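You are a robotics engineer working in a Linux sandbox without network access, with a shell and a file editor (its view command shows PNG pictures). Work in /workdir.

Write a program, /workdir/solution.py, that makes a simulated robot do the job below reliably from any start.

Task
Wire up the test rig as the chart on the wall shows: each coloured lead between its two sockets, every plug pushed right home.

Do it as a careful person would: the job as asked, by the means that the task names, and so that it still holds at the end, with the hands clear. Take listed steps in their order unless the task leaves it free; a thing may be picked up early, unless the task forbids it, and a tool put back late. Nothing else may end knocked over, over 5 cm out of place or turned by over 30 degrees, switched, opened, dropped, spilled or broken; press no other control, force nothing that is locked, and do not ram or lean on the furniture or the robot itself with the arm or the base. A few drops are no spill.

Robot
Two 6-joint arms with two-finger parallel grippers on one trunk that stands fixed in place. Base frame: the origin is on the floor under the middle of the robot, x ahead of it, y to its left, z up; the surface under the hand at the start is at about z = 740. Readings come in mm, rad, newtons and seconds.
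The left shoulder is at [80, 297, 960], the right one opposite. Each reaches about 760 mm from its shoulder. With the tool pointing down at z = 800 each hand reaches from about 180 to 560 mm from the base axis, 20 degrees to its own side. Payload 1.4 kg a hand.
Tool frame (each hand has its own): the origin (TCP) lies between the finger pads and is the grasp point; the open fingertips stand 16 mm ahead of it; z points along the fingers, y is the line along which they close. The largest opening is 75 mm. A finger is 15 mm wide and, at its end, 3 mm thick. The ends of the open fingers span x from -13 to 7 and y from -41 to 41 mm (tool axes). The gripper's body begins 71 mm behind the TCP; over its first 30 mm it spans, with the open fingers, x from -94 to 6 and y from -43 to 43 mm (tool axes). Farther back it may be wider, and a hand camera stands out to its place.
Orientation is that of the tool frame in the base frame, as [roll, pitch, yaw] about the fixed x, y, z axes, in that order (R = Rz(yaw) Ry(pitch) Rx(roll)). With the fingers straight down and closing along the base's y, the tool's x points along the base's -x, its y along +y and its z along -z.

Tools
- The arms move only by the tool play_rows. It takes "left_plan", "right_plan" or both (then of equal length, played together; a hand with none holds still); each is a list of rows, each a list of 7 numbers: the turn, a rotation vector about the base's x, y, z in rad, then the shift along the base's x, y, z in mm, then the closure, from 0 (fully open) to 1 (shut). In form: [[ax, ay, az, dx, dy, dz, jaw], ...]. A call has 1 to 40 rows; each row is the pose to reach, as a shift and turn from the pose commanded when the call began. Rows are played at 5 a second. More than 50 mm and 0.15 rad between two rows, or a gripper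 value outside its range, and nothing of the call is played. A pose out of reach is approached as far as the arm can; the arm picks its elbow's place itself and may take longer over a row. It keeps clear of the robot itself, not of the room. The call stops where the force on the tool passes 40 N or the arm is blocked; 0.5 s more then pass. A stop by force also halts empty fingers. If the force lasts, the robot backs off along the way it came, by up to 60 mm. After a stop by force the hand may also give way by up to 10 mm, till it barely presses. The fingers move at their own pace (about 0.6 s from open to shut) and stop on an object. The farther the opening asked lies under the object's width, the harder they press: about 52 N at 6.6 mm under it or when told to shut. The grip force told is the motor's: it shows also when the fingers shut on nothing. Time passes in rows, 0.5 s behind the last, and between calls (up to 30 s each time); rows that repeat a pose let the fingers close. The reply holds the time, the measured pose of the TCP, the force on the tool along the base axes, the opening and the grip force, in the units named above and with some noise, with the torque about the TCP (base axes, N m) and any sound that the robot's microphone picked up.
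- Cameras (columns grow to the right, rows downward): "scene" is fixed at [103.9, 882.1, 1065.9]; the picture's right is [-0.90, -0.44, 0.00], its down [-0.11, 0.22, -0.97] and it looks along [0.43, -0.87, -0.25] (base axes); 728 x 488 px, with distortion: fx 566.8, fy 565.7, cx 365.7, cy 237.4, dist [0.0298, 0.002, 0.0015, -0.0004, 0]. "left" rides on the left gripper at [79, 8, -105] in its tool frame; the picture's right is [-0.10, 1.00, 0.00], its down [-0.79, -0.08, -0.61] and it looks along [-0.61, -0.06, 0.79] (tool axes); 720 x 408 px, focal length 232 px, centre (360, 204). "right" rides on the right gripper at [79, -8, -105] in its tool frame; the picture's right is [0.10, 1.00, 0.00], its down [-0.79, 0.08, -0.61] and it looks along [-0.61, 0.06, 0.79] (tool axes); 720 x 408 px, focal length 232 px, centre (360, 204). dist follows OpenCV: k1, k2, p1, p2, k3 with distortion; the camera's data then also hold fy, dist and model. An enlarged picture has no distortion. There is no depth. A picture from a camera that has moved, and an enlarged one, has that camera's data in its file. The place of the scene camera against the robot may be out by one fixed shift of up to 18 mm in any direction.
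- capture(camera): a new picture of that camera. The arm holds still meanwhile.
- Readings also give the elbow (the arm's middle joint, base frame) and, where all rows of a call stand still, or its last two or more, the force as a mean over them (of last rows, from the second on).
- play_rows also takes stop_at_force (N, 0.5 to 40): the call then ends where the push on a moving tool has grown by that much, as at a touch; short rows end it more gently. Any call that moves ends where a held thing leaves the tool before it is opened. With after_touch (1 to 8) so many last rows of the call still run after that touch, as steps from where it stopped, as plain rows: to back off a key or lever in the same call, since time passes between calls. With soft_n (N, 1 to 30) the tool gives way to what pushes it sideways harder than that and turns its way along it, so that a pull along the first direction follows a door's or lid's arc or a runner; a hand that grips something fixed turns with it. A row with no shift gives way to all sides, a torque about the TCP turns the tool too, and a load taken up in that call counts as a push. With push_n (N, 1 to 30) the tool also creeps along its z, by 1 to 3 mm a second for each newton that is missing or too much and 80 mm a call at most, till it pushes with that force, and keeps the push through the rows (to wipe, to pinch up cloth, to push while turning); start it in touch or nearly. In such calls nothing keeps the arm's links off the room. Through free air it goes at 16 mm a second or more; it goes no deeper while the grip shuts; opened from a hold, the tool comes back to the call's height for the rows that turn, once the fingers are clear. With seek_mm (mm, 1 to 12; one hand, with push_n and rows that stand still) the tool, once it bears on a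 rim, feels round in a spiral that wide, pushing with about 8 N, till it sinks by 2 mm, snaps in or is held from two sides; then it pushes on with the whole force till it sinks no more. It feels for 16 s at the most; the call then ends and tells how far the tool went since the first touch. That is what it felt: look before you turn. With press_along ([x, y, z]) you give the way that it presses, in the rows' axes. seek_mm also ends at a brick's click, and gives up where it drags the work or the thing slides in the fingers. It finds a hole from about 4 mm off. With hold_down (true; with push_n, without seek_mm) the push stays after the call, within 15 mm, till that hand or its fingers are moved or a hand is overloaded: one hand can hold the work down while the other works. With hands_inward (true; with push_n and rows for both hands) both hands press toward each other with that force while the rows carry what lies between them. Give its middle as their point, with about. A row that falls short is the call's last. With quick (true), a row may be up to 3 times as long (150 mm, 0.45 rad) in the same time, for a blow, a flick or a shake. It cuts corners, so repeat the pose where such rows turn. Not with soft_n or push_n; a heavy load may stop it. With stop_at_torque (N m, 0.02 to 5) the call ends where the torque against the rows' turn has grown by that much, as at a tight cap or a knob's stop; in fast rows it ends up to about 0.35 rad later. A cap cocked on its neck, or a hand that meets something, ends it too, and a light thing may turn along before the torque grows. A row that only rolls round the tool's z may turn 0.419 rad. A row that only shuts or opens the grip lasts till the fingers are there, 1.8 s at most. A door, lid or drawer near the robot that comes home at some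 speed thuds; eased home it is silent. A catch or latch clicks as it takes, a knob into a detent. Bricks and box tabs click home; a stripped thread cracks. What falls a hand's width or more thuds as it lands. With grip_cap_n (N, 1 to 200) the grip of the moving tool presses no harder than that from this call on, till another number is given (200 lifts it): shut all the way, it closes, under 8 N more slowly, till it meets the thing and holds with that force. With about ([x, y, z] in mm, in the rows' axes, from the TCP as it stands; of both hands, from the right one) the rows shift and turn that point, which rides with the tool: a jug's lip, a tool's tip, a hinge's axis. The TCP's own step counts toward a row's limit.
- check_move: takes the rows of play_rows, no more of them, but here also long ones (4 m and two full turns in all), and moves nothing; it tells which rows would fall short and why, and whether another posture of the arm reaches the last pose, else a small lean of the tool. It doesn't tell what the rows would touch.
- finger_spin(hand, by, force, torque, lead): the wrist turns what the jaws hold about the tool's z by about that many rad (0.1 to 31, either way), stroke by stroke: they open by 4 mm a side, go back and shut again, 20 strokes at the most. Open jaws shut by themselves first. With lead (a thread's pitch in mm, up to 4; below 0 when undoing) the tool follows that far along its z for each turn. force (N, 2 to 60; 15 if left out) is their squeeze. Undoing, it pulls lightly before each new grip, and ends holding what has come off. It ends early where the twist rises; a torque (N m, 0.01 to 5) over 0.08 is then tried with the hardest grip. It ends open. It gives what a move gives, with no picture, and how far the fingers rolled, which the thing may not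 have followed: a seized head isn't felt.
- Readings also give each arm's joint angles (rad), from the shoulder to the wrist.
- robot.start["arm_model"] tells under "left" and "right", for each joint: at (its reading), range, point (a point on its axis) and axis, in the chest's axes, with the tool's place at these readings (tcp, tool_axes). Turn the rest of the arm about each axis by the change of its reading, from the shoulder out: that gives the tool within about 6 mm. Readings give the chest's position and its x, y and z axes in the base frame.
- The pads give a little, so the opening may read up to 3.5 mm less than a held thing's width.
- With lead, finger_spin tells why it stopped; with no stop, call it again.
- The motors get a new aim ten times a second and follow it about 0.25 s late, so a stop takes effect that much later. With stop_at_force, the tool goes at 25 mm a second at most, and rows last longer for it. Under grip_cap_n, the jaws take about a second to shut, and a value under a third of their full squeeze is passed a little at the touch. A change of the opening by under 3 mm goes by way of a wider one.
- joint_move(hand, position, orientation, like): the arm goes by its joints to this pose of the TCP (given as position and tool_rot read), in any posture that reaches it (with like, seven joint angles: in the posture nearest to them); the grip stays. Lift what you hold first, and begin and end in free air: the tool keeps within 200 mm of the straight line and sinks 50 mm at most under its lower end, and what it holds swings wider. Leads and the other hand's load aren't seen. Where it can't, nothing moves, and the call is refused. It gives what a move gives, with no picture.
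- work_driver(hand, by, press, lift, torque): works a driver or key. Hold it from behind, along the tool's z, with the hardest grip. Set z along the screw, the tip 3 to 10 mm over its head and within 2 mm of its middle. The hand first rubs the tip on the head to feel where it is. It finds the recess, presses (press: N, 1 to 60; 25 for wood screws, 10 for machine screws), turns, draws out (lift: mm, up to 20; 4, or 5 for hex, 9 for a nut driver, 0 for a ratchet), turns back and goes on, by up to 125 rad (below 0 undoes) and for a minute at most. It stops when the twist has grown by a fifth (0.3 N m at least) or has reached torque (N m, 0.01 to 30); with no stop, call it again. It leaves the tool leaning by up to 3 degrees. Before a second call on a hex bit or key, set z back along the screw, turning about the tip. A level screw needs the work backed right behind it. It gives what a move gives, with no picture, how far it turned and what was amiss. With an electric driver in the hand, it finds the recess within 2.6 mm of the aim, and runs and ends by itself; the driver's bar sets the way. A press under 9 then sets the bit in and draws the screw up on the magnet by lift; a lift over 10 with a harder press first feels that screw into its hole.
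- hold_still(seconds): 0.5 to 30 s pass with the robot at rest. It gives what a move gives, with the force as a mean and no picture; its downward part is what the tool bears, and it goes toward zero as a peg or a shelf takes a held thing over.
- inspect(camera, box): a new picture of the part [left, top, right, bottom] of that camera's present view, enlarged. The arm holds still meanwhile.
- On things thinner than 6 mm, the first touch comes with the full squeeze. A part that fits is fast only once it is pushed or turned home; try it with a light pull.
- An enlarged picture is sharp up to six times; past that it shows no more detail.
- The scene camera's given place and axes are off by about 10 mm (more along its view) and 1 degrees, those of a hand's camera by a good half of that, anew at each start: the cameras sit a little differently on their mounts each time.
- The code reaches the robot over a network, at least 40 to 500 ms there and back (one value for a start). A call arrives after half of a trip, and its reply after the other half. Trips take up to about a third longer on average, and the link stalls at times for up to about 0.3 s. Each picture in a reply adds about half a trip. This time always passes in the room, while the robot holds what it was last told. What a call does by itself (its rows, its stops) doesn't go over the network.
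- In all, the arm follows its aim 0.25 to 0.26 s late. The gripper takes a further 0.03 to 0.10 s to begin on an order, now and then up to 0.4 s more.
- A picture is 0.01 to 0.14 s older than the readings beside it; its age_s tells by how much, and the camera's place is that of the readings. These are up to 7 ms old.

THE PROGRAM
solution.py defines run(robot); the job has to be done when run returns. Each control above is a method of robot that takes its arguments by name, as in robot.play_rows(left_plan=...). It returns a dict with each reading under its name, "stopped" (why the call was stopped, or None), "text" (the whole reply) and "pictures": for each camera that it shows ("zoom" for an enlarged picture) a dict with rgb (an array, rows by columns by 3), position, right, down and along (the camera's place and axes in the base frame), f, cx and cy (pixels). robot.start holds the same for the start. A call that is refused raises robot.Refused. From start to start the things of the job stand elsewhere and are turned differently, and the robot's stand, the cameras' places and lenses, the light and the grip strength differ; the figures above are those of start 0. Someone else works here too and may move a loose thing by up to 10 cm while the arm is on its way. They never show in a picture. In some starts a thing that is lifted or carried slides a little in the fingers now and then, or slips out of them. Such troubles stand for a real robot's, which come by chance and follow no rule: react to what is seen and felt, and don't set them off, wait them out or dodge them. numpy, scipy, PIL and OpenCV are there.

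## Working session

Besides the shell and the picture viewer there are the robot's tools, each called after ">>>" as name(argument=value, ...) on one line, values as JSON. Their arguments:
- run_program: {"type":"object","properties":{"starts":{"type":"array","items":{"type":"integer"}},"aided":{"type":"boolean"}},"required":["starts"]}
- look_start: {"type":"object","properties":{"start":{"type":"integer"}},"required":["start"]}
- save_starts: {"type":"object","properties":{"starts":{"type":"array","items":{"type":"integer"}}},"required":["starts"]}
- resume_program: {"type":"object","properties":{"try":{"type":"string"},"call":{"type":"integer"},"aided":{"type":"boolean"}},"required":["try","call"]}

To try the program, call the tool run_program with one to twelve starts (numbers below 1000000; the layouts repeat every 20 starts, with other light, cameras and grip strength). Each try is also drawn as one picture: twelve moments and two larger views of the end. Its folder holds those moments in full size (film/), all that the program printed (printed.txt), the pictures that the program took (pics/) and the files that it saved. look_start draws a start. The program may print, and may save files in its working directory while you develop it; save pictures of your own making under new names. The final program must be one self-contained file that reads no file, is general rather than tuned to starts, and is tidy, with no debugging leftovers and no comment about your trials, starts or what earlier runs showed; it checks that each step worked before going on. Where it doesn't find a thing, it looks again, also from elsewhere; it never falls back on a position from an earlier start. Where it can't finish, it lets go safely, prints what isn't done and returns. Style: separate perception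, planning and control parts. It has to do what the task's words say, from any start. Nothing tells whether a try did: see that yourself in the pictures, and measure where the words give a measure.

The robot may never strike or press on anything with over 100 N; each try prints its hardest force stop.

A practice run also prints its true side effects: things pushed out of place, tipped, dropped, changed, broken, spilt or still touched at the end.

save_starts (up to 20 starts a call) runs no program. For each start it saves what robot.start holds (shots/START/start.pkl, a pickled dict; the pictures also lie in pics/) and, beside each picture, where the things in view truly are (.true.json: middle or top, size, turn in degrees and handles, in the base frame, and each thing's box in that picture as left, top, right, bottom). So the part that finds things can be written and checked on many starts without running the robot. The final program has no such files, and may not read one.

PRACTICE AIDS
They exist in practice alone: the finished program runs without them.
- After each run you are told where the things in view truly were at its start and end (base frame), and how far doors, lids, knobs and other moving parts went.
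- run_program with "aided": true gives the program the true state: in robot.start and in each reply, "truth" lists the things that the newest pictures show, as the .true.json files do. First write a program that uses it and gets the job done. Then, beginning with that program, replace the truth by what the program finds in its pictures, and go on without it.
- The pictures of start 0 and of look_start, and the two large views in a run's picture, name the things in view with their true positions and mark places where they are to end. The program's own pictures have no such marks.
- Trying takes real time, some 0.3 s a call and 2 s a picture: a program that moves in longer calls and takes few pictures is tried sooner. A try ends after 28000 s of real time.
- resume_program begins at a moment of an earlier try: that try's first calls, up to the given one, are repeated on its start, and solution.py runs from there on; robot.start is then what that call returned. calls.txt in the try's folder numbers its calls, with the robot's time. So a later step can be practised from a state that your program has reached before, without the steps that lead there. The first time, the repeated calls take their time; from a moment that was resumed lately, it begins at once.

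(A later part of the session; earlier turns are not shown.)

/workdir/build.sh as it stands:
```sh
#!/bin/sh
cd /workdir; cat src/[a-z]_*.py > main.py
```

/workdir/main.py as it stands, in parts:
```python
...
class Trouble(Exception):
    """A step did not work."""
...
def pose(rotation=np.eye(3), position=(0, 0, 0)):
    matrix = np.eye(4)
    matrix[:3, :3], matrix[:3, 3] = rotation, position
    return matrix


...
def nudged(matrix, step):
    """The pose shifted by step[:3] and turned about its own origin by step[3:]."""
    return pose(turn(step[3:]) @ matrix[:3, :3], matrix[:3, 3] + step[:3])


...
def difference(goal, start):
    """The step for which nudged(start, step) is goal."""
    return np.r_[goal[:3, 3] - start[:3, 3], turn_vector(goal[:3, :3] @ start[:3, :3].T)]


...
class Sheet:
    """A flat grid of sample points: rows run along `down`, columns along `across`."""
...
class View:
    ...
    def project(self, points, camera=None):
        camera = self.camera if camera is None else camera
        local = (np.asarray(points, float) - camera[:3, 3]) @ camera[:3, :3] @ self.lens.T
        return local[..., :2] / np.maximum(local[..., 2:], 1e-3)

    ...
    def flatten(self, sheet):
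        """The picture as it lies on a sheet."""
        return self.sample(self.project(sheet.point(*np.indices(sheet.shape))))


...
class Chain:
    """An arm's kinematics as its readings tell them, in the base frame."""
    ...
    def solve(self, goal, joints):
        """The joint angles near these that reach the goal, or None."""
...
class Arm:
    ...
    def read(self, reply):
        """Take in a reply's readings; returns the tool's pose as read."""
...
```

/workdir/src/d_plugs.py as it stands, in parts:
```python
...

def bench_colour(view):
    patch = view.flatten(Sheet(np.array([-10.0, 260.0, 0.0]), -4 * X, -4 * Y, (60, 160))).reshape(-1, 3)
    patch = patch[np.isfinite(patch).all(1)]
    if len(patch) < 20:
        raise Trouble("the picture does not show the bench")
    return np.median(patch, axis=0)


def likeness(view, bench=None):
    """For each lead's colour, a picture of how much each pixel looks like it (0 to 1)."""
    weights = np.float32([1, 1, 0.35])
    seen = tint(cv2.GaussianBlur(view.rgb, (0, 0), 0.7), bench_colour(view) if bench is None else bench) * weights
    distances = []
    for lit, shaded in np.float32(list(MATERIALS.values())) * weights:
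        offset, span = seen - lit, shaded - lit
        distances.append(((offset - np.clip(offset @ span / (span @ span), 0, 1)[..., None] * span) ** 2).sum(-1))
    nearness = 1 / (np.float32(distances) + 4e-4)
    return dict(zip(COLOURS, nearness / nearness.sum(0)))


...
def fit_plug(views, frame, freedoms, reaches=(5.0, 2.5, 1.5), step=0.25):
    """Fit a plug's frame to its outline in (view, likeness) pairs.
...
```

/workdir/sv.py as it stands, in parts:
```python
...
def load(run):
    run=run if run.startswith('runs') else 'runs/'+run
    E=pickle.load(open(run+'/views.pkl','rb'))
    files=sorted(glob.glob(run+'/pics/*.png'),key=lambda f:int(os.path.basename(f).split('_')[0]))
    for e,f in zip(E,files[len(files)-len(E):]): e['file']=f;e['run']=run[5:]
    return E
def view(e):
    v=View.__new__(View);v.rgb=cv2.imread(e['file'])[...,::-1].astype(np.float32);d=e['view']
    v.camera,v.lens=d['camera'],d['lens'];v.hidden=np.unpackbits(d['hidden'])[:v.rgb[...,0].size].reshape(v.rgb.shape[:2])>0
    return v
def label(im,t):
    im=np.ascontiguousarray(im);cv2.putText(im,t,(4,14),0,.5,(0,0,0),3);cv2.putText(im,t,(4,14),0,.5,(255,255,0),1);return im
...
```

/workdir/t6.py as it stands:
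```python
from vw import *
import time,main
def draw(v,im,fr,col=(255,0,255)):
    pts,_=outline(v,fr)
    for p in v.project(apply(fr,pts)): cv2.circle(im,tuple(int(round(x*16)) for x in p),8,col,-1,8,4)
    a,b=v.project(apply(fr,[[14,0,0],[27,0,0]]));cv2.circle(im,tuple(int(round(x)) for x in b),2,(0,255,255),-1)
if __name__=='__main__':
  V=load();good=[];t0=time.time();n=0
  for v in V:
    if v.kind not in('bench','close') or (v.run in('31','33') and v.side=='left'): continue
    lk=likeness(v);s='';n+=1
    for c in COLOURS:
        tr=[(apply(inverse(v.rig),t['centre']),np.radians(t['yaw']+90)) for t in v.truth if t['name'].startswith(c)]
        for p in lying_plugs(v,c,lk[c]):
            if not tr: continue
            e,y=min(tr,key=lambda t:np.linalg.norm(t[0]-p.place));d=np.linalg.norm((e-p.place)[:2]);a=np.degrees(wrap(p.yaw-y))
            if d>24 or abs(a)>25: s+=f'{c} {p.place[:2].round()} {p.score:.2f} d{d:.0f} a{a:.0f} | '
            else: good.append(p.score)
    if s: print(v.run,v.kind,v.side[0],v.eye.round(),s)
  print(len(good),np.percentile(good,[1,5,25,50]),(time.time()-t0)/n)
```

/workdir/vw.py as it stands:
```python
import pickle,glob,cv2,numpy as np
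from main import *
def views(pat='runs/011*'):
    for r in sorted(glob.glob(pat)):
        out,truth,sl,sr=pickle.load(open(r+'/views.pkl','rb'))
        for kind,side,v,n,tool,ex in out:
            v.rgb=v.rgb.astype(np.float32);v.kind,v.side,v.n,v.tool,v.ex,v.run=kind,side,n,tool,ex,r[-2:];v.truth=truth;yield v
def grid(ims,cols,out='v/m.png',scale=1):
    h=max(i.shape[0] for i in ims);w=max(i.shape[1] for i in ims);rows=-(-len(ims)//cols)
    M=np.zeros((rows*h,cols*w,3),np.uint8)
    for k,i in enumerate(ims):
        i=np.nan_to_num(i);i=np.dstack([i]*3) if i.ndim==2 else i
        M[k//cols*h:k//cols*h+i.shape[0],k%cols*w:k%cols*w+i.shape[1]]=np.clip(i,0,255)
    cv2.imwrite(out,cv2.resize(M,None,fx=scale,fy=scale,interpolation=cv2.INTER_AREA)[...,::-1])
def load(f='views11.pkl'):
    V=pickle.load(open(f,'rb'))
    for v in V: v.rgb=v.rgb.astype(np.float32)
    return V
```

```bash
cd /workdir; python3 - <<'E'
p='/workdir/src/d_plugs.py';s=open(p).read()
a=s.index('def bench_colour');b=s.index('def likeness')
s=s[:a]+'''def bench_colour(view):
    patch = view.flatten(Sheet(np.array([-10.0, 320.0, 0.0]), -4 * X, -4 * Y, (60, 240))).reshape(-1, 3)
    patch = patch[np.isfinite(patch).all(1)]
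    if len(patch) < 20:
        raise Trouble("the picture does not show the bench")
    return np.median(patch, axis=0)


'''+s[b:]
open(p,'w').write(s)
E
./build.sh; cat > t13.py <<'E'
from sv import *
from t6 import draw
ims=[]
for run in sys.argv[1:]:
  E=load(run);o=[]
  for i,e in enumerate(E):
    if 'flat' in e['info'] and e['zoom'] and 'examine' in e['stack']:
        c=e['info']['colour'];V=[view(E[i-2]),view(e)];P=[(v,likeness(v)[c]) for v in V]
        fr,sh=e['info']['fit'];f1,s1=fit_plug(P[:1],e['info']['flat'],(5,5,1e-3,1e-3,1e-3,.2));f2,s2=fit_plug(P,f1,(3,3,.5,1e-3,1e-3,.1),reaches=(2.5,1.5))
        o.append('%d%s p%.0f z%.0f %.2f/%.2f'%(e['n'],c[:2],np.degrees(np.arcsin(fr[2,0])),fr[2,3],sh,s2))
        if run[-2:]=='49' and 500<e['n']<830 and len(ims)<24:
          for v in V:
            im=v.rgb.copy();draw(v,im,fr);k=v.project(fr[:3,3]).astype(int);ims.append(label(cv2.getRectSubPix(im,(220,220),(float(k[0]),float(k[1])))[::-1,::-1],o[-1]))
  print(run,' | '.join(o))
if ims: grid(ims,6,'v/m.png',1)
E
python3 t13.py 013_start40 013_start49
```

```text
013_start40 37gr p1 z6 0.87/0.83 | 57gr p11 z9 0.95/0.95 | 74re p7 z8 0.96/0.94 | 106re p1 z6 0.81/0.90 | 137ye p-1 z6 0.94/0.83 | 154bl p10 z9 0.90/0.79 | 171bl p1 z6 0.95/0.93 | 189wh p-6 z8 0.96/0.96 | 212wh p-5 z7 0.96/0.96 | 269bl p-2 z6 0.96/0.79 | 293bl p8 z8 0.89/0.68 | 340or p8 z8 0.96/0.99 | 357or p2 z6 0.98/1.00 | 374ye p10 z8 0.93/0.95 | 408ye p-2 z7 0.95/0.84 | 432or p-5 z7 0.99/0.99 | 500or p-1 z6 0.99/1.00 | 522gr p-4 z7 0.97/0.95 | 548gr p-4 z7 1.00/0.96 | 573bl p-3 z7 0.96/0.96 | 598bl p-0 z6 0.97/0.86
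013_start49 36ye p6 z8 0.92/0.98 | 53ye p-0 z6 0.95/0.93 | 70bl p4 z7 0.75/0.77 | 87bl p5 z7 0.75/0.78 | 99bl p4 z7 0.76/0.79 | 117wh p-5 z7 0.95/0.86 | 157wh p-2 z6 0.95/0.95 | 227gr p8 z8 0.81/0.81 | 244gr p6 z7 0.85/0.77 | 264re p-1 z6 0.96/0.81 | 284re p15 z10 0.81/0.78 | 299re p-1 z6 0.98/0.86 | 329bl p4 z7 0.95/0.93 | 349bl p6 z7 0.82/0.62 | 403or p3 z7 0.98/0.99 | 425or p-4 z7 1.00/0.98 | 464gr p17 z10 0.89/0.70 | 556gr p-2 z6 0.95/0.84 | 587gr p12 z9 0.81/0.60 | 600gr p4 z7 0.84/0.68 | 612gr p11 z9 0.80/0.61 | 626gr p-14 z13 0.83/0.50 | 639gr p18 z10 0.84/0.63 | 654gr p15 z10 0.80/0.61 | 669gr p9 z9 0.58/0.41 | 705ye p1 z6 0.95/0.93 | 717ye p7 z8 0.93/0.95 | 739ye p-5 z7 0.97/0.91 | 832ye p-7 z8 0.98/0.87 | 871bl p18 z10 0.95/0.93 | 889bl p4 z7 0.96/0.95
```

View /workdir/v/m.png

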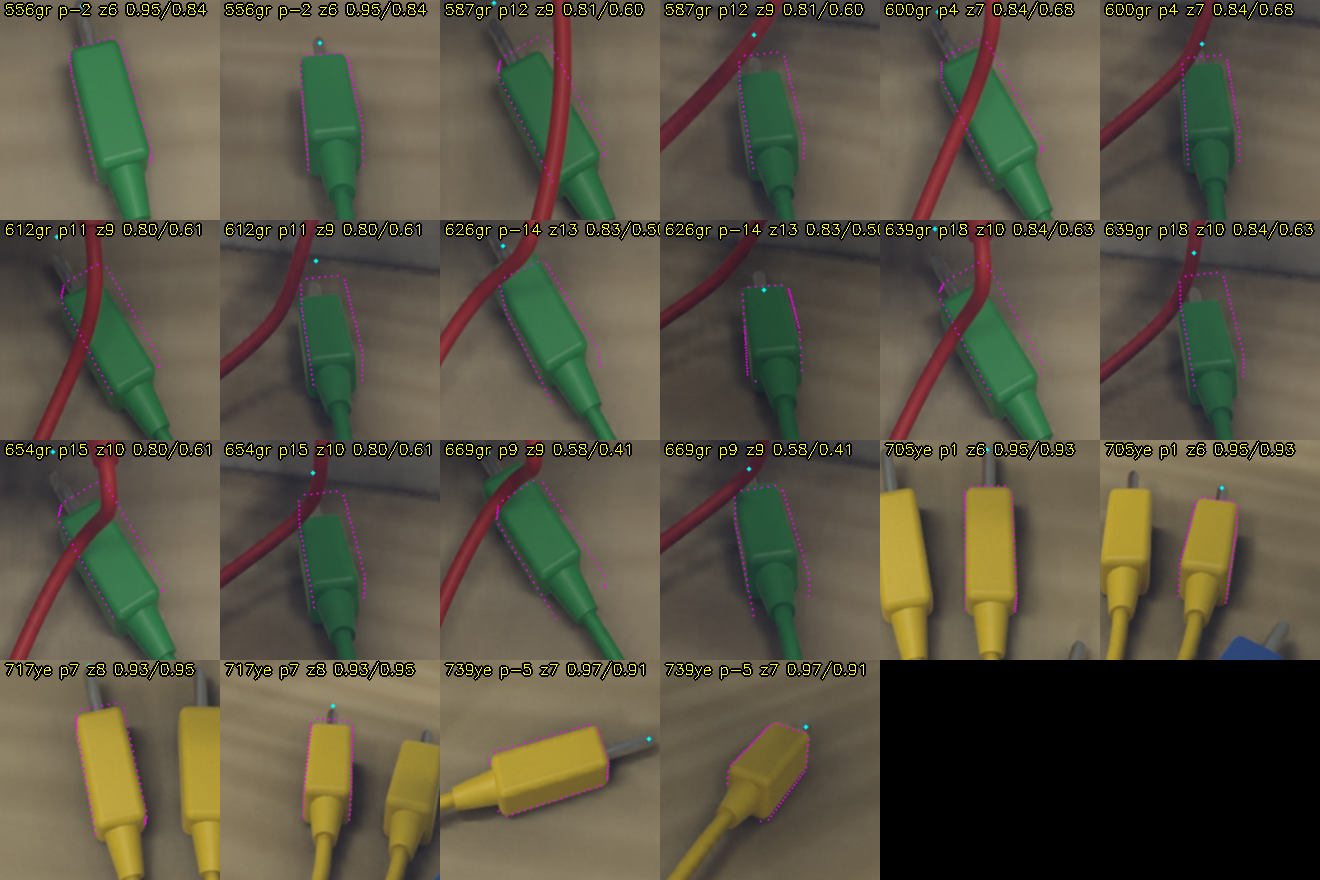

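```bash
cd /workdir; grep RIG runs/013_start4[369]/trace.txt | cut -c1-120; awk '$1>=85 && $1<=105 || $1>=464 && $1<=600' runs/013_start49/trace.txt | grep -v settle | cut -c1-105 | head -36; python3 - <<'E'
from sv import *
E=load('013_start49');m0={}
for e in E:
    if not e['zoom'] and (e['n']<100 or 540<e['n']<660 )and 'look' in e['stack']:
        m0.setdefault(e['side'],e['mount']);v=view(e)
        print(e['n'],e['side'][0],e['tool'][:3,3].round().astype(int),(difference(v.camera,e['tool']@e['mount'])*[1,1,1,57,57,57]),e['rig'][:3,3],(difference(e['mount'],m0[e['side']]))[:3]) if e['n']<40 or 80<e['n']<90 or 575<e['n']<615 else 0
E
```

```text
runs/013_start43/trace.txt:28 59s RIG [532.5 137.3 739.2  -0. ] [534.3 136.8 736.2   0.3]
runs/013_start46/trace.txt:28 60s RIG [541.9 246.7 737.9   0.6] [550.8 234.3 734.8  -0.2]
runs/013_start49/trace.txt:28 65s RIG [481.5 197.9 738.4   0.6] [492.8 186.1 735.    0.1]
91 208s STOP ['pick', 'move'] stopped in row 5 (right hand): the force on the tool passed its limit at 40
91 208s TROUBLE the right arm was stopped on its way
104 234s PICK right blue (-106 -331 7.0) yaw 34 pitch 4 share 0.76 held [-1.   2.4 -0.1] w 10.6
471 1030s PICK left green (-78 -0 10.1) yaw 24 pitch 17 share 0.89 held [2.7 0.  0.3] w 10.6
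474 1034s  INSERT 6 roll 0 seen dz -1.2 pitch 0
476 1040s  push 8 [-3.5 -0.1  0.7] -> [ 1.6  1.6 -3.7] w 10.6 
482 1052s  push 8 [-4.5  1.6  2. ] -> [1.  0.2 0.4] w 10.6 
488 1063s  push 8 [-6.3  1.7  0.1] -> [0.6 1.9 0.2] w 10.6 
494 1074s  push 8 [-5.7 -2.8 -1.8] -> [ 0.2 -1.7  0.6] w 10.6 
499 1084s  push 8 [-4.3 -0.1 -1.9] -> [ 0.2 -1.3 -2.2] w 10.6 
502 1091s  push 8 [-3.4 -0.3  3.8] -> [ 0.2 -1.3  4.6] w 10.6 
505 1098s  push 8 [-4.5  0.3 -0.3] -> [-0.2 -0.9  1.7] w 10.6 
510 1108s  push 8 [-4.6  1.8  3.2] -> [0.2 0.5 6.3] w 10.6 
514 1116s  push 8 [-3.8 -1.5  2.9] -> [-0.1 -0.6  2.2] w 10.6 
517 1123s  push 8 [-3.8  1.3 -2.7] -> [-0.2  2.2 -1.6] w 10.6 
520 1130s  push 8 [-4.6 -1.8 -1.5] -> [ 0.2 -0.2 -0.7] w 10.6 
525 1139s  push 8 [-3.8  0.3 -4.2] -> [ 0.4 -0.4 -4.1] w 10.6 
531 1151s  push 8 [-2.6  0.6  6.1] -> [ 3.4 -0.2 10.7] w 10.6 
537 1163s  push 8 [0.1 1.4 7.5] -> [4.4 1.3 7.5] w 10.6 
538 1167s  push 18 [4.4 1.3 7.5] -> [5.1 1.4 7.2] w 10.6 
539 1170s STOP ['push_home', 'push'] stopped in row 9 (left hand): the arm was blocked; the commanded pos
539 1170s  push 24 [5.1 1.4 7.2] -> [ 6.7  0.8 10.5] w 10.6 
545 1182s  push 8 [-1.3 -0.5  1.5] -> [ 0.2 -0.4  0.2] w 10.6 
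545 1182s TROUBLE the green plug does not find DRIVER M2
550 1195s  LAID (-78 -0 6.0) yaw 24 pitch 0
564 1221s PICK left green (-82 -2 6.5) yaw 9 pitch -2 share 0.95 held [ 0.  -0.4 -0. ] w 10.6
567 1223s  INSERT 6 roll 0 seen dz -1.6 pitch 0
572 1235s  push 8 [-4.5  1.6  0.6] -> [ 4.8 -0.3 -1.6] w 10.6 
573 1239s  push 18 [ 4.8 -0.3 -1.6] -> [11.7 -0.2 -2.4] w 10.6 SNAP
577 1247s EXAMINE none green (-72 58 6.0) yaw 7 pitch 0 []
594 1281s TROUBLE the fingers do not get round the green plug
15 l [-143  119  188] [ 1.  -0.1 -0.6  0.  -0.1 -0.2] [481.1 197.4 739.1] [0. 0. 0.]
28 r [-140 -260  189] [-0.1  2.2 -0.2 -0.5 -0.1 -0.1] [490.8 189.8 738.8] [0. 0. 0.]
30 r [-141 -336  189] [ 0.4 -0.5  0.1 -0.  -0.1 -0. ] [492.8 186.1 735. ] [ 0.7 -0.6  0.5]
32 r [-127 -272  118] [ 0.8 -0.8  0.   0.1  0.  -0.2] [493.5 186.9 735. ] [ 0.7 -0.3  0.4]
35 r [-163 -270   74] [ 0.6  0.3 -0.4  0.1  0.1  0.1] [491.6 188.1 734.8] [ 0.7 -0.2  0.4]
81 r [-112 -459  160] [ 0.9 -1.1  0.6  0.2 -0.2 -0.2] [494.2 188.1 736.2] [-0.3 -1.1 -0. ]
83 r [ -96 -328  115] [ 0.   0.  -0.3 -0.1  0.  -0.1] [495.  188.5 735.7] [-0.3 -1.2  0. ]
86 r [-120 -338   76] [-0.2 -0.1  0.  -0.1  0.   0.1] [495.1 188.6 735.6] [-0.3 -1.2  0. ]
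577 l [-62  57 120] [ 0.2 -0.7  0.3  0.  -0.1 -0.1] [482.2 199.  738.7] [-1.4  0.7 -0.2]
579 l [-143   63  187] [ 0.3  0.5 -0.2 -0.1 -0.   0.2] [482.2 199.  738.7] [-1.4  0.7 -0.2]
581 l [-140 -108  191] [ 0.1  0.2 -0.   0.1 -0.   0.1] [482.2 199.  738.7] [-1.4  0.7 -0.2]
583 l [-43  66 116] [ 0.1 -0.9  0.5 -0.  -0.1 -0.2] [482.2 199.  738.6] [-1.4  0.6 -0.2]
586 l [-72  64  74] [-0.3  0.4 -0.5 -0.1  0.2  0.2] [482.1 199.  738.6] [-1.4  0.7 -0.2]
596 l [-46  68 119] [-0.1 -0.9  0.6  0.1 -0.1 -0.2] [482.2 199.  738.7] [-1.4  0.6 -0.2]
599 l [-70  59  76] [ 0.   0.4 -0.6 -0.1  0.1  0.1] [482.2 199.  738.7] [-1.4  0.6 -0.2]
608 l [-50  63 119] [-0.1 -0.8  0.6  0.  -0.1 -0.2] [482.2 199.  738.8] [-1.4  0.6 -0.1]
611 l [-67  54  73] [-0.2  0.4 -0.4 -0.1  0.1  0.2] [482.2 199.  738.8] [-1.4  0.6 -0.1]
```

```bash
cd /workdir; python3 - <<'E'
import pickle,numpy as np
L=pickle.load(open('runs/013_start49/log.pkl','rb'))
for lo,hi,s in ((88,92,'right'),(588,594,'left'),(706,711,'left')):
  for e in L[lo:hi+1]:
    r=e['r'];p=e['kw'].get(s+'_plan')
    if p: print(e['n'],len(p),np.round(p[-1][3:],0),r[s+'_position'],np.round(r[s+'_tool_rot'],2),r[s+'_contact_force'],r[s+'_grip_width'])
E
python3 sv.py 013_start49 3 0.62 83-87 577 583-586
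```

```text
88 7 [ -2.  -4. -31.   1.] [377.4, -151.2, 781.5] [-3.12  0.78 -2.49] [0.1, 1.0, 0.8] 3.4
89 4 [  1.  -0. -11.   1.] [378.5, -151.5, 770.5] [-3.12  0.79 -2.49] [-0.1, 1.1, 1.9] 3.4
90 3 [6. 2. 7. 1.] [379.1, -151.6, 771.2] [-3.12  0.79 -2.49] [0.0, 0.4, 0.5] 24.3
91 5 [  6.   3. -17.   1.] [377.1, -151.7, 756.9] [-3.13  0.78 -2.49] [-2.7, -1.4, 5.5] 24.3
92 3 [4. 1. 2. 1.] [377.4, -152.0, 757.1] [-3.13  0.78 -2.49] [-0.5, -0.3, 0.3] 20.5
588 7 [ -9.  -3. -45.   1.] [419.9, 243.6, 783.0] [-3.03  0.76 -2.63] [-1.0, 1.4, 1.8] 3.4
589 4 [ 5.  1. -6.  1.] [424.3, 243.8, 777.8] [-3.    0.78 -2.61] [-0.5, -0.4, 3.2] 3.4
590 3 [ 1. -3.  0.  1.] [424.8, 242.7, 778.2] [-3.    0.78 -2.61] [-0.3, -1.3, 1.7] 3.4
591 3 [ 7. -1. 10.  1.] [427.2, 241.1, 780.5] [-2.98  0.79 -2.6 ] [-0.3, 0.0, -0.5] 24.3
592 5 [  8.   3. -17.   1.] [439.5, 242.9, 774.4] [-2.95  0.84 -2.57] [-3.0, 0.9, 3.1] 24.3
593 3 [ 6. -3. 14.  1.] [440.2, 242.9, 775.7] [-2.95  0.84 -2.57] [-0.9, -0.6, -0.6] 20.5
594 6 [ 4.  0. 52.  1.] [446.3, 241.5, 822.7] [-2.91  0.86 -2.54] [-0.1, 0.5, -2.8] 20.5
```

View /workdir/v/m.png

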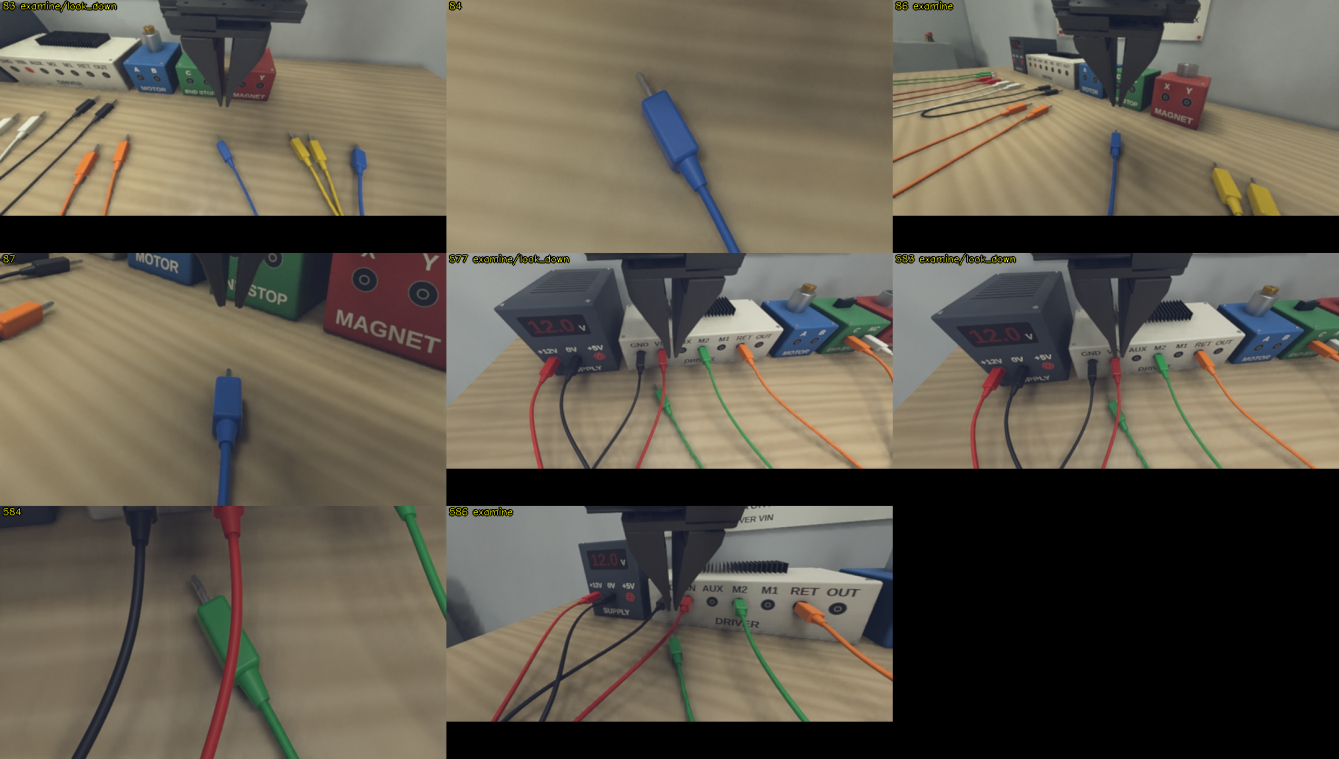

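```bash
cd /workdir; awk '$1>=739 && $1<=858' runs/013_start49/trace.txt | grep -v settle | cut -c1-105 | sed -n '1,7p;17,24p'; cat > an9.py <<'E'
import pickle,sys,numpy as np
from main import *
np.set_printoptions(precision=2,suppress=True,linewidth=200)
run='runs/'+sys.argv[1];side=sys.argv[2];L=pickle.load(open(run+'/log.pkl','rb'));ch=Chain(L[0]['r'],side)
def tool(r): return pose(Rotation.from_euler('xyz',r[side+'_tool_rot']).as_matrix(),r[side+'_position'])
cmd=tool(L[0]['r']);q=ch.solve(cmd,ch.home)
for e in L[1:int(sys.argv[4])+1]:
    p=e['kw'].get(side+'_plan')
    if not p: continue
    cmd=nudged(cmd,np.roll(p[-1][:6],3));q1=ch.solve(tool(e['r']),q)
    if e['r']['stopped']: cmd=tool(e['r'])
    if e['n']>=int(sys.argv[3]): print(e['n'],len(p),'dq',np.degrees(q1-q),'lead',np.degrees(ch.solve(cmd,q1)-q1))
    q=q1
E
python3 an9.py 013_start40 left 441 452
```

```text
744 1589s PICK right yellow (-84 -427 7.2) yaw -63 pitch -5 share 0.97 held [-0.6 -1.1 -0. ] w 11.0
747 1594s  INSERT 7 roll 19 seen dz 1.4 pitch 2
751 1604s  push 8 [-4.6 -0.5 -0.7] -> [1.8 1.7 0.5] w 11.0 
755 1612s  push 8 [-3.5 -0.   2.5] -> [0.8 0.7 0.5] w 11.0 
761 1625s  push 8 [-2.6  0.1  3.6] -> [0.1 1.7 0. ] w 11.0 
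765 1633s  push 8 [-4.6 -1.3 -0.3] -> [0.1 0.1 1.4] w 11.0 
769 1642s  push 8 [-3.8  0.1 -1.1] -> [-0.4  1.  -7.3] w 11.0 
821 1744s  push 8 [-4.2 -2.6  2.4] -> [ 0.3 -4.9 -2.7] w 11.0 
821 1744s TROUBLE the yellow plug does not find DRIVER M1
826 1757s  LAID (-84 -427 6.0) yaw -63 pitch 0
837 1781s PICK right yellow (-79 -420 7.8) yaw -63 pitch -7 share 0.98 held [-0.2 -0.5  0.1] w 11.0
840 1786s  INSERT 7 roll 19 seen dz 0.9 pitch 1
843 1794s  push 8 [-4.4  0.6  0.4] -> [ 1.1 -1.2 -5.6] w 10.6 
849 1806s  push 8 [-8.2 -2.9 -4. ] -> [ 0.4 -1.8 -0.8] w 10.6 
854 1816s  push 8 [-3.7  1.2  0.7] -> [ 5.5 -1.3 -0.6] w 10.6 
442 4 dq [-0.41  1.81 -2.65  0.87 -0.62 -0.72] lead [-0.28  1.08 -1.03  1.79 -0.74  0.29]
443 2 dq [-0.36 -0.08 -0.12  0.15 -0.53  0.11] lead [-0.05 -1.66 -1.09  1.76 -0.3   1.85]
444 2 dq [ 0.22 -0.   -0.59  0.2   0.34  0.1 ] lead [ 0.47 -1.71 -0.55 -0.28  0.98  1.83]
445 3 dq [-0.15 -0.07  0.18 -0.21  0.1  -0.13] lead [ 0.36 -1.67  1.43 -0.29  0.97  0.35]
446 11 dq [-0.22  1.4  -1.8   1.57 -0.25 -0.28] lead [-0.18  1.27 -1.06  1.13 -0.42  0.3 ]
447 3 dq [ 0.3  -0.49  1.42 -0.53  0.35  0.31] lead [ 0.38 -1.82  1.15 -0.26  0.73  1.73]
448 3 dq [ 0.05 -1.    0.97 -0.84 -0.18  0.11] lead [ 0.48 -1.78  0.95 -0.1  -0.32  1.79]
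449 3 dq [-0.06 -0.   -0.26  0.58  0.33 -0.03] lead [ 0.25 -1.82 -0.97  1.44  0.7   0.28]
450 3 dq [ 0.02 -0.1  -0.48 -0.2  -0.25 -0.08] lead [ 0.51 -1.83 -0.65 -0.35 -0.39  0.3 ]
451 2 dq [ 0.1   0.09  0.   -0.28  0.14  0.22] lead [ 0.44 -0.51  1.39 -0.26 -0.6   1.63]
452 11 dq [-0.47  1.37 -2.    1.97 -0.64 -0.67] lead [-0.17  1.09 -1.01  0.62 -0.39  0.37]
```

```bash
cd /workdir; ls; wc -l src/*.py; cat build.sh; cat dev.py; cat solution.py
```

```text
__pycache__
an1.py
an2.py
an3.py
an4.py
an5.py
an6.py
an7.py
an8.py
an9.py
bak
build.sh
data.py
dev.py
devlib.py
exp.py
fit1.py
kin.py
lay.py
main.py
mkviews.py
mont.py
pics
poses.pkl
rp.py
runs
shots
show.py
solution.py
src
start0
sv.py
t1.py
t10.py
t11.py
t12.py
t13.py
t2.py
t3.py
t4.py
t5.py
t6.py
t7.py
t8.py
t9.py
v
views11.pkl
vw.py
   88 src/a_base.py
  263 src/b_rig.py
  170 src/c_hand.py
  208 src/d_plugs.py
   58 src/e_chart.py
  119 src/f_held.py
  200 src/g_plan.py
  191 src/h_arm.py
   74 src/k_job.py
  344 src/m_job.py
 1715 total
#!/bin/sh
cd /workdir; cat src/[a-z]_*.py > main.py
"""development wrapper: logs a trace, saves views and checkpoints"""
import sys,time,pickle,traceback,functools,io
sys.path.insert(0,'/workdir')
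import numpy as np, main
from main import *
from devlib import Log,keep,restore
np.set_printoptions(precision=1,suppress=True,linewidth=200)
class Dev:
    def __init__(s,robot,offset=0):
        s.robot=Log(robot);s.robot.n=offset;s.views=[];s.stack=[];s.f=open('trace.txt','w');s.ck=0;s.t0=time.time();s.npic=0
        d=s
        def wrap_(cls,name,after=None,before=None,show=True):
            f=getattr(cls,name)
            @functools.wraps(f)
            def g(*a,**k):
                d.stack.append(name)
                if before: before(*a,**k)
                try: r=f(*a,**k)
                except Trouble as e:
                    if not getattr(e,'said',0): d.say('TROUBLE',e);e.said=1
                    raise
                finally: d.stack.pop()
                if after: after(r,*a,**k)
                return r
            setattr(cls,name,g)
        s.wrap=wrap_
        def snapped(v,arm,box=None):
            d.views.append(dict(n=d.robot.n,view=v,stack=tuple(d.stack),side=arm.side,zoom=box is not None,arm=arm,tool=arm.tool,opening=arm.opening,info=dict(d.info),truth=d.robot.last.get('truth'),k=d.npic,rig=arm.calibration.rig(),mount=arm.calibration.mount()));d.npic+=1
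            for e in d.views[-5:-4]: e['view']=d.slim(e['view'])
        s.info={}
        wrap_(Arm,'snap',snapped)
        def played(r,arm,*a,**k):
            if not r: d.say('STOP',d.stack[-2:],(d.robot.last['stopped'] or d.robot.last['text'])[:110])
            snd=[l for l in d.robot.last['text'].split('\n') if 'heard' in l.lower() and l.strip()!='heard: snap']
            if snd: d.say('SOUND',snd)
        wrap_(Arm,'play',played)
        def rel(arm,point): return apply(arm.tool,point)-[0,SOCKETS[d.info['socket'],1],42]
        def pushed(r,arm,poses,forces,point): d.say(' push %.0f'%max(forces),d.pre,'->',rel(arm,point),'w',arm.opening,'SNAP' if 'snap' in d.robot.last['text'] else '')
        def prepush(arm,poses,forces,point): d.pre=rel(arm,point)
        wrap_(Arm,'push',pushed,prepush)
        def moved(r,arm,*g,**k):
            if d.stack[-1:]==['settle']: d.res.append(round(float(np.abs(difference(g[-1],arm.tool)[:3]).max()),1))
        d.res=[]
        wrap_(Arm,'move',moved)
        def settled(r,*a,**k):
            if len(d.res)>2: d.say('  settle',d.res)
            d.res=[]
        wrap_(Arm,'settle',settled)
        def desc(f): return '(%.0f %.0f %.1f) yaw %.0f pitch %.0f'%(*f[:3,3],np.degrees(np.arctan2(f[1,0],f[0,0])),np.degrees(np.arcsin(f[2,0])))
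        def preex(job,arm,plug): d.info=dict(colour=plug.colour)
        wrap_(Job,'examine',lambda r,job,arm,plug:r is None and d.say('EXAMINE none',plug.colour,desc(plug.frame),[desc(p.frame) for p in job.bench.lying[plug.colour]]),preex)
        def spaced(r,views,flat): d.info['fit']=r;d.views[-1]['info']['fit']=r;d.views[-3]['info']['fit']=r;d.views[-1]['info']['flat']=flat;d.share=r[1]
        wrap_(main,'plug_in_space',spaced);d.share=0
        def picked(r,job,arm,plug,hold):
            d.info['held']=job.load.held;d.say('PICK',arm.side,plug.colour,desc(plug.frame),'share %.2f'%d.share,'held',(difference(job.load.held,inverse(hold))*[1,1,1,57,57,57])[[0,2,4]],'w',arm.opening)
        wrap_(Job,'pick',picked)
        wrap_(Job,'insert',None,lambda job,arm,socket:d.info.update(socket=socket))
        wrap_(Job,'inspect',lambda r,job,s:d.say('INSPECT',s,'gap %.1f roll %.0f q %.2f'%(d.seat[0],np.degrees(d.seat[1]),d.seat[2])),lambda job,s:d.info.update(socket=s))
        wrap_(main,'seated_plug',lambda r,*a:setattr(d,'seat',r))
        wrap_(main,'held_plug',lambda r,v,f:d.say(' INSERT',d.info['socket'],'roll %.0f'%np.degrees(np.arcsin(f[2,1])),'seen dz %.1f pitch %.0f'%(apply(inverse(f)@r,PIN_TIP)[2],np.degrees(np.arcsin((inverse(f)@r)[2,0])))))
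        wrap_(Job,'lay_down',lambda r,job,arm,spot:d.say(' LAID',desc(spot)))
        def keep_(job,name):
            class P(pickle.Pickler):
                def persistent_id(s,o): return 'robot' if o is d.robot else None
            job.__dict__.pop("prepare",None)
            with open(name+'.ck','wb') as f: P(f).dump(job)
        wrap_(Job,'next_lead',None,lambda job,left:(keep_(job,f'ck{d.robot.n}'),setattr(d,'nsch',0)))
        wrap_(Job,'check_all',None,lambda job:keep_(job,f'ck{d.robot.n}'))
        def sched(S,job,colours):
            d.nsch+=1
            if d.nsch==2: d.say('PLAN %.1f'%S.cost,' '.join((str({k:int(v) for k,v in S.moves[c].items()}) if c in S.moves else '')+c for c in S.order),{c[:3]:[int(y) for y in v] for c,v in S.lying.items()})
        wrap_(Job,'schedule',sched)
        wrap_(Job,'prepare',lambda r,job:d.say('RIG',job.arms[0].calibration.state[:4]*[1,1,1,57],job.arms[1].calibration.state[:4]*[1,1,1,57]))
        for n in 'overview read_wiring look look_down push_home search feel'.split():
            wrap_(Job,n)
        for n in ('locate','locate_by_shape'):
            wrap_(main,n,lambda r,*a,n=n,**k:r or d.say(' ',n,'FAILED',d.stack[-2:]))
    def slim(s,v):
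        return dict(camera=v.camera,lens=v.lens,hidden=np.packbits(v.hidden)) if not isinstance(v,dict) else v
    def say(s,*a): print(s.robot.n,'%.0fs'%s.robot.last['time_s'],*a,file=s.f,flush=True)
    def finish(s):
        for e in s.views: e['view']=s.slim(e['view']);e.pop('arm')
        pickle.dump(s.views,open('views.pkl','wb'));s.robot.save();s.say('END real %.0f'%(time.time()-s.t0))
def go(robot,body=None,ck=None,offset=0):
    d=Dev(robot,offset)
    try:
        job=Job(d.robot) if ck is None else restore(ck,d.robot)
        if ck: job.prepare=lambda:None
        body(job,d) if body else job.run()
    except Exception: d.say(traceback.format_exc());print(traceback.format_exc()[-600:])
    finally: d.finish()
import sys; sys.path.insert(0,'/workdir')
import dev
def run(robot): dev.go(robot)
```

```bash
cd /workdir; cat src/a_base.py src/h_arm.py
```

```text
"""Wire up the test rig as the chart on the wall shows.

Lengths are in mm. Unless a name says otherwise, places are in the rig frame: its origin lies on
the bench under the driver's middle socket, x points into the boxes, y to the left and z up.
"""
import itertools
from dataclasses import dataclass, field

import cv2
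import numpy as np
from scipy import ndimage
from scipy.optimize import least_squares
from scipy.spatial.transform import Rotation

# ----------------------------------------------------------------------------------------------
# The shapes of things
# ----------------------------------------------------------------------------------------------

# name: (middle y, width, top z, sockets from left to right)
BOXES = {
    "SUPPLY": (190.0, 102.0, 127.0, ("+12V", "0V", "+5V")),
    "DRIVER": (0.0, 248.0, 71.0, ("GND", "VIN", "AUX", "M2", "M1", "RET", "OUT")),
    "MOTOR": (-180.0, 75.0, 71.0, ("A", "B")),
    "END STOP": (-274.0, 75.0, 71.0, ("C", "NC")),
    "MAGNET": (-368.0, 75.0, 71.0, ("X", "Y")),
}
SOCKET_PITCH, SOCKET_HEIGHT, RING_RADIUS = 32.0, 42.0, 7.0
SOCKET_NAMES = [f"{box} {label}" for box, spec in BOXES.items() for label in spec[3]]
SOCKETS = np.array([[0.0, middle + SOCKET_PITCH * ((len(labels) - 1) / 2 - i), SOCKET_HEIGHT]
                    for middle, _, _, labels in BOXES.values() for i in range(len(labels))])
EDGE_DEPTH = 1.0                                 # the rounded edges lie this far behind the rings
FOOT = 2.0                                       # the boxes stand this far above the bench
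BENCH_Z = 740.0                                  # in the base frame
X, Y, Z = np.eye(3)


class Trouble(Exception):
    """A step did not work."""


# ----------------------------------------------------------------------------------------------
# Geometry
# ----------------------------------------------------------------------------------------------

def pose(rotation=np.eye(3), position=(0, 0, 0)):
    matrix = np.eye(4)
    matrix[:3, :3], matrix[:3, 3] = rotation, position
    return matrix


def turn(vector):
    return cv2.Rodrigues(np.asarray(vector, float))[0]


def turn_vector(rotation):
    return Rotation.from_matrix(rotation).as_rotvec()


def inverse(matrix):
    return pose(matrix[:3, :3].T, -matrix[:3, :3].T @ matrix[:3, 3])


def apply(matrix, points):
    return np.asarray(points, float) @ matrix[:3, :3].T + matrix[:3, 3]


def nudged(matrix, step):
    """The pose shifted by step[:3] and turned about its own origin by step[3:]."""
    return pose(turn(step[3:]) @ matrix[:3, :3], matrix[:3, 3] + step[:3])


def shifted(matrix, shift):
    return pose(matrix[:3, :3], matrix[:3, 3] + shift)


def difference(goal, start):
    """The step for which nudged(start, step) is goal."""
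    return np.r_[goal[:3, 3] - start[:3, 3], turn_vector(goal[:3, :3] @ start[:3, :3].T)]


def unit(vector):
    return vector / np.maximum(np.linalg.norm(vector, axis=-1, keepdims=True), 1e-9)


def wrap(angle):
    return (angle + np.pi) % (2 * np.pi) - np.pi


# ----------------------------------------------------------------------------------------------
# Control: one arm
# ----------------------------------------------------------------------------------------------

def given_camera(picture):
    axes = np.transpose([picture["right"], picture["down"], picture["along"]])
    return pose(Rotation.from_matrix(axes).as_matrix(), picture["position"])


def eased_line(stops, pace):
    """Poses along straight lines through the stops, at most `pace` apart and closer near the ends."""
    steps = [difference(b, a) for a, b in zip(stops, stops[1:])]
    lengths = np.cumsum([0] + [max(np.linalg.norm(s[:3]), 330 * np.linalg.norm(s[3:]), 1e-3) for s in steps])
    left, poses = 0.0, []
    while left < lengths[-1]:
        place = lengths[-1] - left
        i = min(np.searchsorted(lengths, place), len(steps)) - 1
        poses.append(nudged(stops[i], steps[i] * (place - lengths[i]) / (lengths[i + 1] - lengths[i])))
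        left += min(pace, 3.0 + 0.8 * left, 10.0 + 0.4 * place)
    return poses[::-1]


class Friction:
    """How far each joint's command has to lead for the joint to move: bias + band * direction."""

    def __init__(self):
        self.state = np.c_[np.zeros(6), np.radians([0.4, 1.2, 1.2, 0.9, 0.7, 0.9])]
        self.covariance = np.tile(np.diag(np.radians([0.5, 0.3]) ** 2), (6, 1, 1))

    def lead(self, direction):
        return self.state[:, 0] + self.state[:, 1] * direction

    def forget(self, bias, band):
        self.covariance[:, 0, 0] += bias ** 2
        self.covariance[:, 1, 1] += band ** 2

    def learn(self, direction, lead):
        for j in np.flatnonzero(np.abs(direction) == 1):
            seen = np.array([1.0, direction[j]])
            gain = self.covariance[j] @ seen / (seen @ self.covariance[j] @ seen + np.radians(0.07) ** 2)
            self.state[j] += gain * (lead[j] - self.state[j] @ seen)
            self.covariance[j] -= np.outer(gain, seen @ self.covariance[j])
        self.state[:, 1] = np.clip(self.state[:, 1], 0.002, 0.06)


class Arm:
    """Moves a hand to poses in the rig frame, and takes its pictures."""

    STIFFNESS = np.array([80.0, 80.0, 80.0, 10.0, 10.0, 10.0]) * 1000      # N mm per rad

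    def __init__(self, robot, side):
        self.robot, self.side = robot, side
        self.outward = 1 if side == "left" else -1
        self.chain = Chain(robot.start, side)
        self.friction = Friction()
        self.command, self.command_known = self.read(robot.start), True
        self.jaw, self.heard_snap = 0.0, False
        self.whole_picture = robot.start["pictures"][side]
        self.calibration = Calibration(self.chain, inverse(self.command) @ given_camera(self.whole_picture))

    def read(self, reply):
        """Take in a reply's readings; returns the tool's pose as read."""
        def reading(name):
            return np.array(reply[f"{self.side}_{name}"], float)

        tool = pose(Rotation.from_euler("xyz", reading("tool_rot")).as_matrix(), reading("position"))
        coarse = reading("joint angles")[Chain.JOINTS]
        fine = self.chain.solve(tool, coarse)
        self.joints = coarse if fine is None or np.abs(fine - coarse).max() > 0.1 else fine
        self.opening = float(reading("grip_width"))
        return tool

    @property
    def tool(self):
        return self.calibration.tool(self.joints)

    def from_base(self, tool):
        return inverse(self.calibration.rig()) @ tool

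    def reaches(self, *goals):
        """Whether the hand can work at all these poses."""
        joints = self.chain.home
        for goal in goals:
            joints = self.calibration.joints_for(goal, joints)
            if joints is None or self.chain.slack(joints) < 0.08 or joints[2] < 0.8:
                return False
        return True

    def snap(self, box=None):
        """A picture from the hand's camera, placed as well as the calibration can tell."""
        if box is None:
            picture = self.robot.capture(camera=self.side)["pictures"][self.side]
        else:
            picture = self.robot.inspect(camera=self.side, box=[int(round(v)) for v in box])["pictures"]["zoom"]
        self.calibration.moved_to(self.joints)
        view = View(picture, self.calibration.mount())
        view.hidden = cover(view, finger_parts(self.opening) + [PALM], picture["f"] / 100)
        view.camera = self.calibration.camera(self.joints)
        return view

    def zoom(self, points, width):
        """An enlarged picture, so many pixels wide or more, of where these points should be."""
        view = View(self.whole_picture, self.calibration.camera(self.joints))
        size, pixels = np.array(view.rgb.shape[1::-1]), view.project(np.reshape(points, (-1, 3)))
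        half = size / 2 * min(1.0, max(width / size[0], *np.ptp(pixels, axis=0) / size))
        middle = np.clip((pixels.min(0) + pixels.max(0)) / 2, half, size - half)
        return self.snap([*middle - half, *middle + half])

    def joint_path(self, poses):
        path = [self.joints]
        for goal in poses:
            joints = self.calibration.joints_for(goal, path[-1])
            if joints is not None and self.chain.slack(joints) > 0:
                path.append(joints)
            elif goal is poses[-1]:
                raise Trouble(f"the {self.side} arm does not reach {goal[:3, 3].round()}")
        return path[1:]

    def lead(self, path):
        """The aims that make the joints follow a path despite friction, and their last directions."""
        direction, before, aims = np.zeros(6), self.joints, []
        for joints in path:
            turning = np.abs(joints - before) > 2e-4
            direction = np.where(turning, np.sign(joints - before), direction)
            before = np.where(turning, joints, before)
            aims.append(joints + self.friction.lead(direction))
        return aims, direction

    def play(self, aims, opening=None, **options):
        """Send the joints' aims as rows. Returns whether all of them were played."""
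        self.jaw = self.jaw if opening is None else 1 - opening / FULL_OPENING
        poses = [self.command]
        for aim in aims:
            last = poses[-1]
            step = difference(self.chain.forward(aim)[0], last)
            parts = int(max(np.linalg.norm(step[:3]) / 49, np.linalg.norm(step[3:]) / 0.147)) + 1
            poses += [nudged(last, step * (k + 1) / parts) for k in range(parts)]
        for first in range(1, len(poses), 40):
            batch = poses[first:first + 40]
            rows = [[*np.roll(difference(goal, self.command), 3).tolist(), float(self.jaw)] for goal in batch]
            reply = self.robot.play_rows(**{f"{self.side}_plan": rows}, **options)
            self.command, tool = batch[-1], self.read(reply)
            self.heard_snap |= "snap" in reply["text"]
            if reply["stopped"] or "out of reach" in reply["text"]:
                self.command, self.command_known = tool, False
                return False
        return True

    def move(self, *goals, pace=40.0, opening=None, touching=False):
        """Go through the goals along straight lines, `pace` mm a row, and end gently."""
        path = self.joint_path(eased_line([self.tool, *goals], pace))
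        aims, direction = self.lead(path)
        travel = np.abs(path[-1] - self.joints).max()
        if not self.play(aims + aims[-1:], opening):
            raise Trouble(f"the {self.side} arm was stopped on its way")
        self.friction.forget(0.0005 + 0.008 * min(travel, 0.5), 0.0005)
        if touching:
            return
        if self.command_known:
            self.friction.learn(direction, aims[-1] - self.joints)
        else:
            self.command = self.chain.forward(self.joints + self.friction.lead(direction))[0]
            self.command_known = True
            self.friction.forget(0.004, 0.0)

    def settle(self, goal, point, tolerance, **options):
        """Move to a goal, and again until a point that rides with the tool is in place."""
        for _ in range(4):
            self.move(goal, **options)
            if np.abs(apply(self.tool, point) - apply(goal, point)).max() < tolerance:
                break
            self.friction.forget(0.002, 0.001)

    def push(self, poses, forces, point):
        """Follow the poses, one a row, while a point that rides with the tool pushes along x.

        Each joint's aim leads by what its share of the force bends it, so the wrist keeps its angle.
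        """
        path = self.joint_path(poses)
        aims, _ = self.lead(path)
        for aim, joints, force in zip(aims, path, forces):
            tool, jacobian = self.chain.forward(joints)
            along = force * self.calibration.rig()[:3, 0]
            aim += jacobian.T @ np.r_[along, np.cross(tool[:3, :3] @ point, along)] / self.STIFFNESS
        return self.play(aims)

    def grip(self, opening):
        """Open or shut the fingers, with the joints at ease."""
        self.play([self.joints + self.friction.lead(0)] * 3, opening)
```

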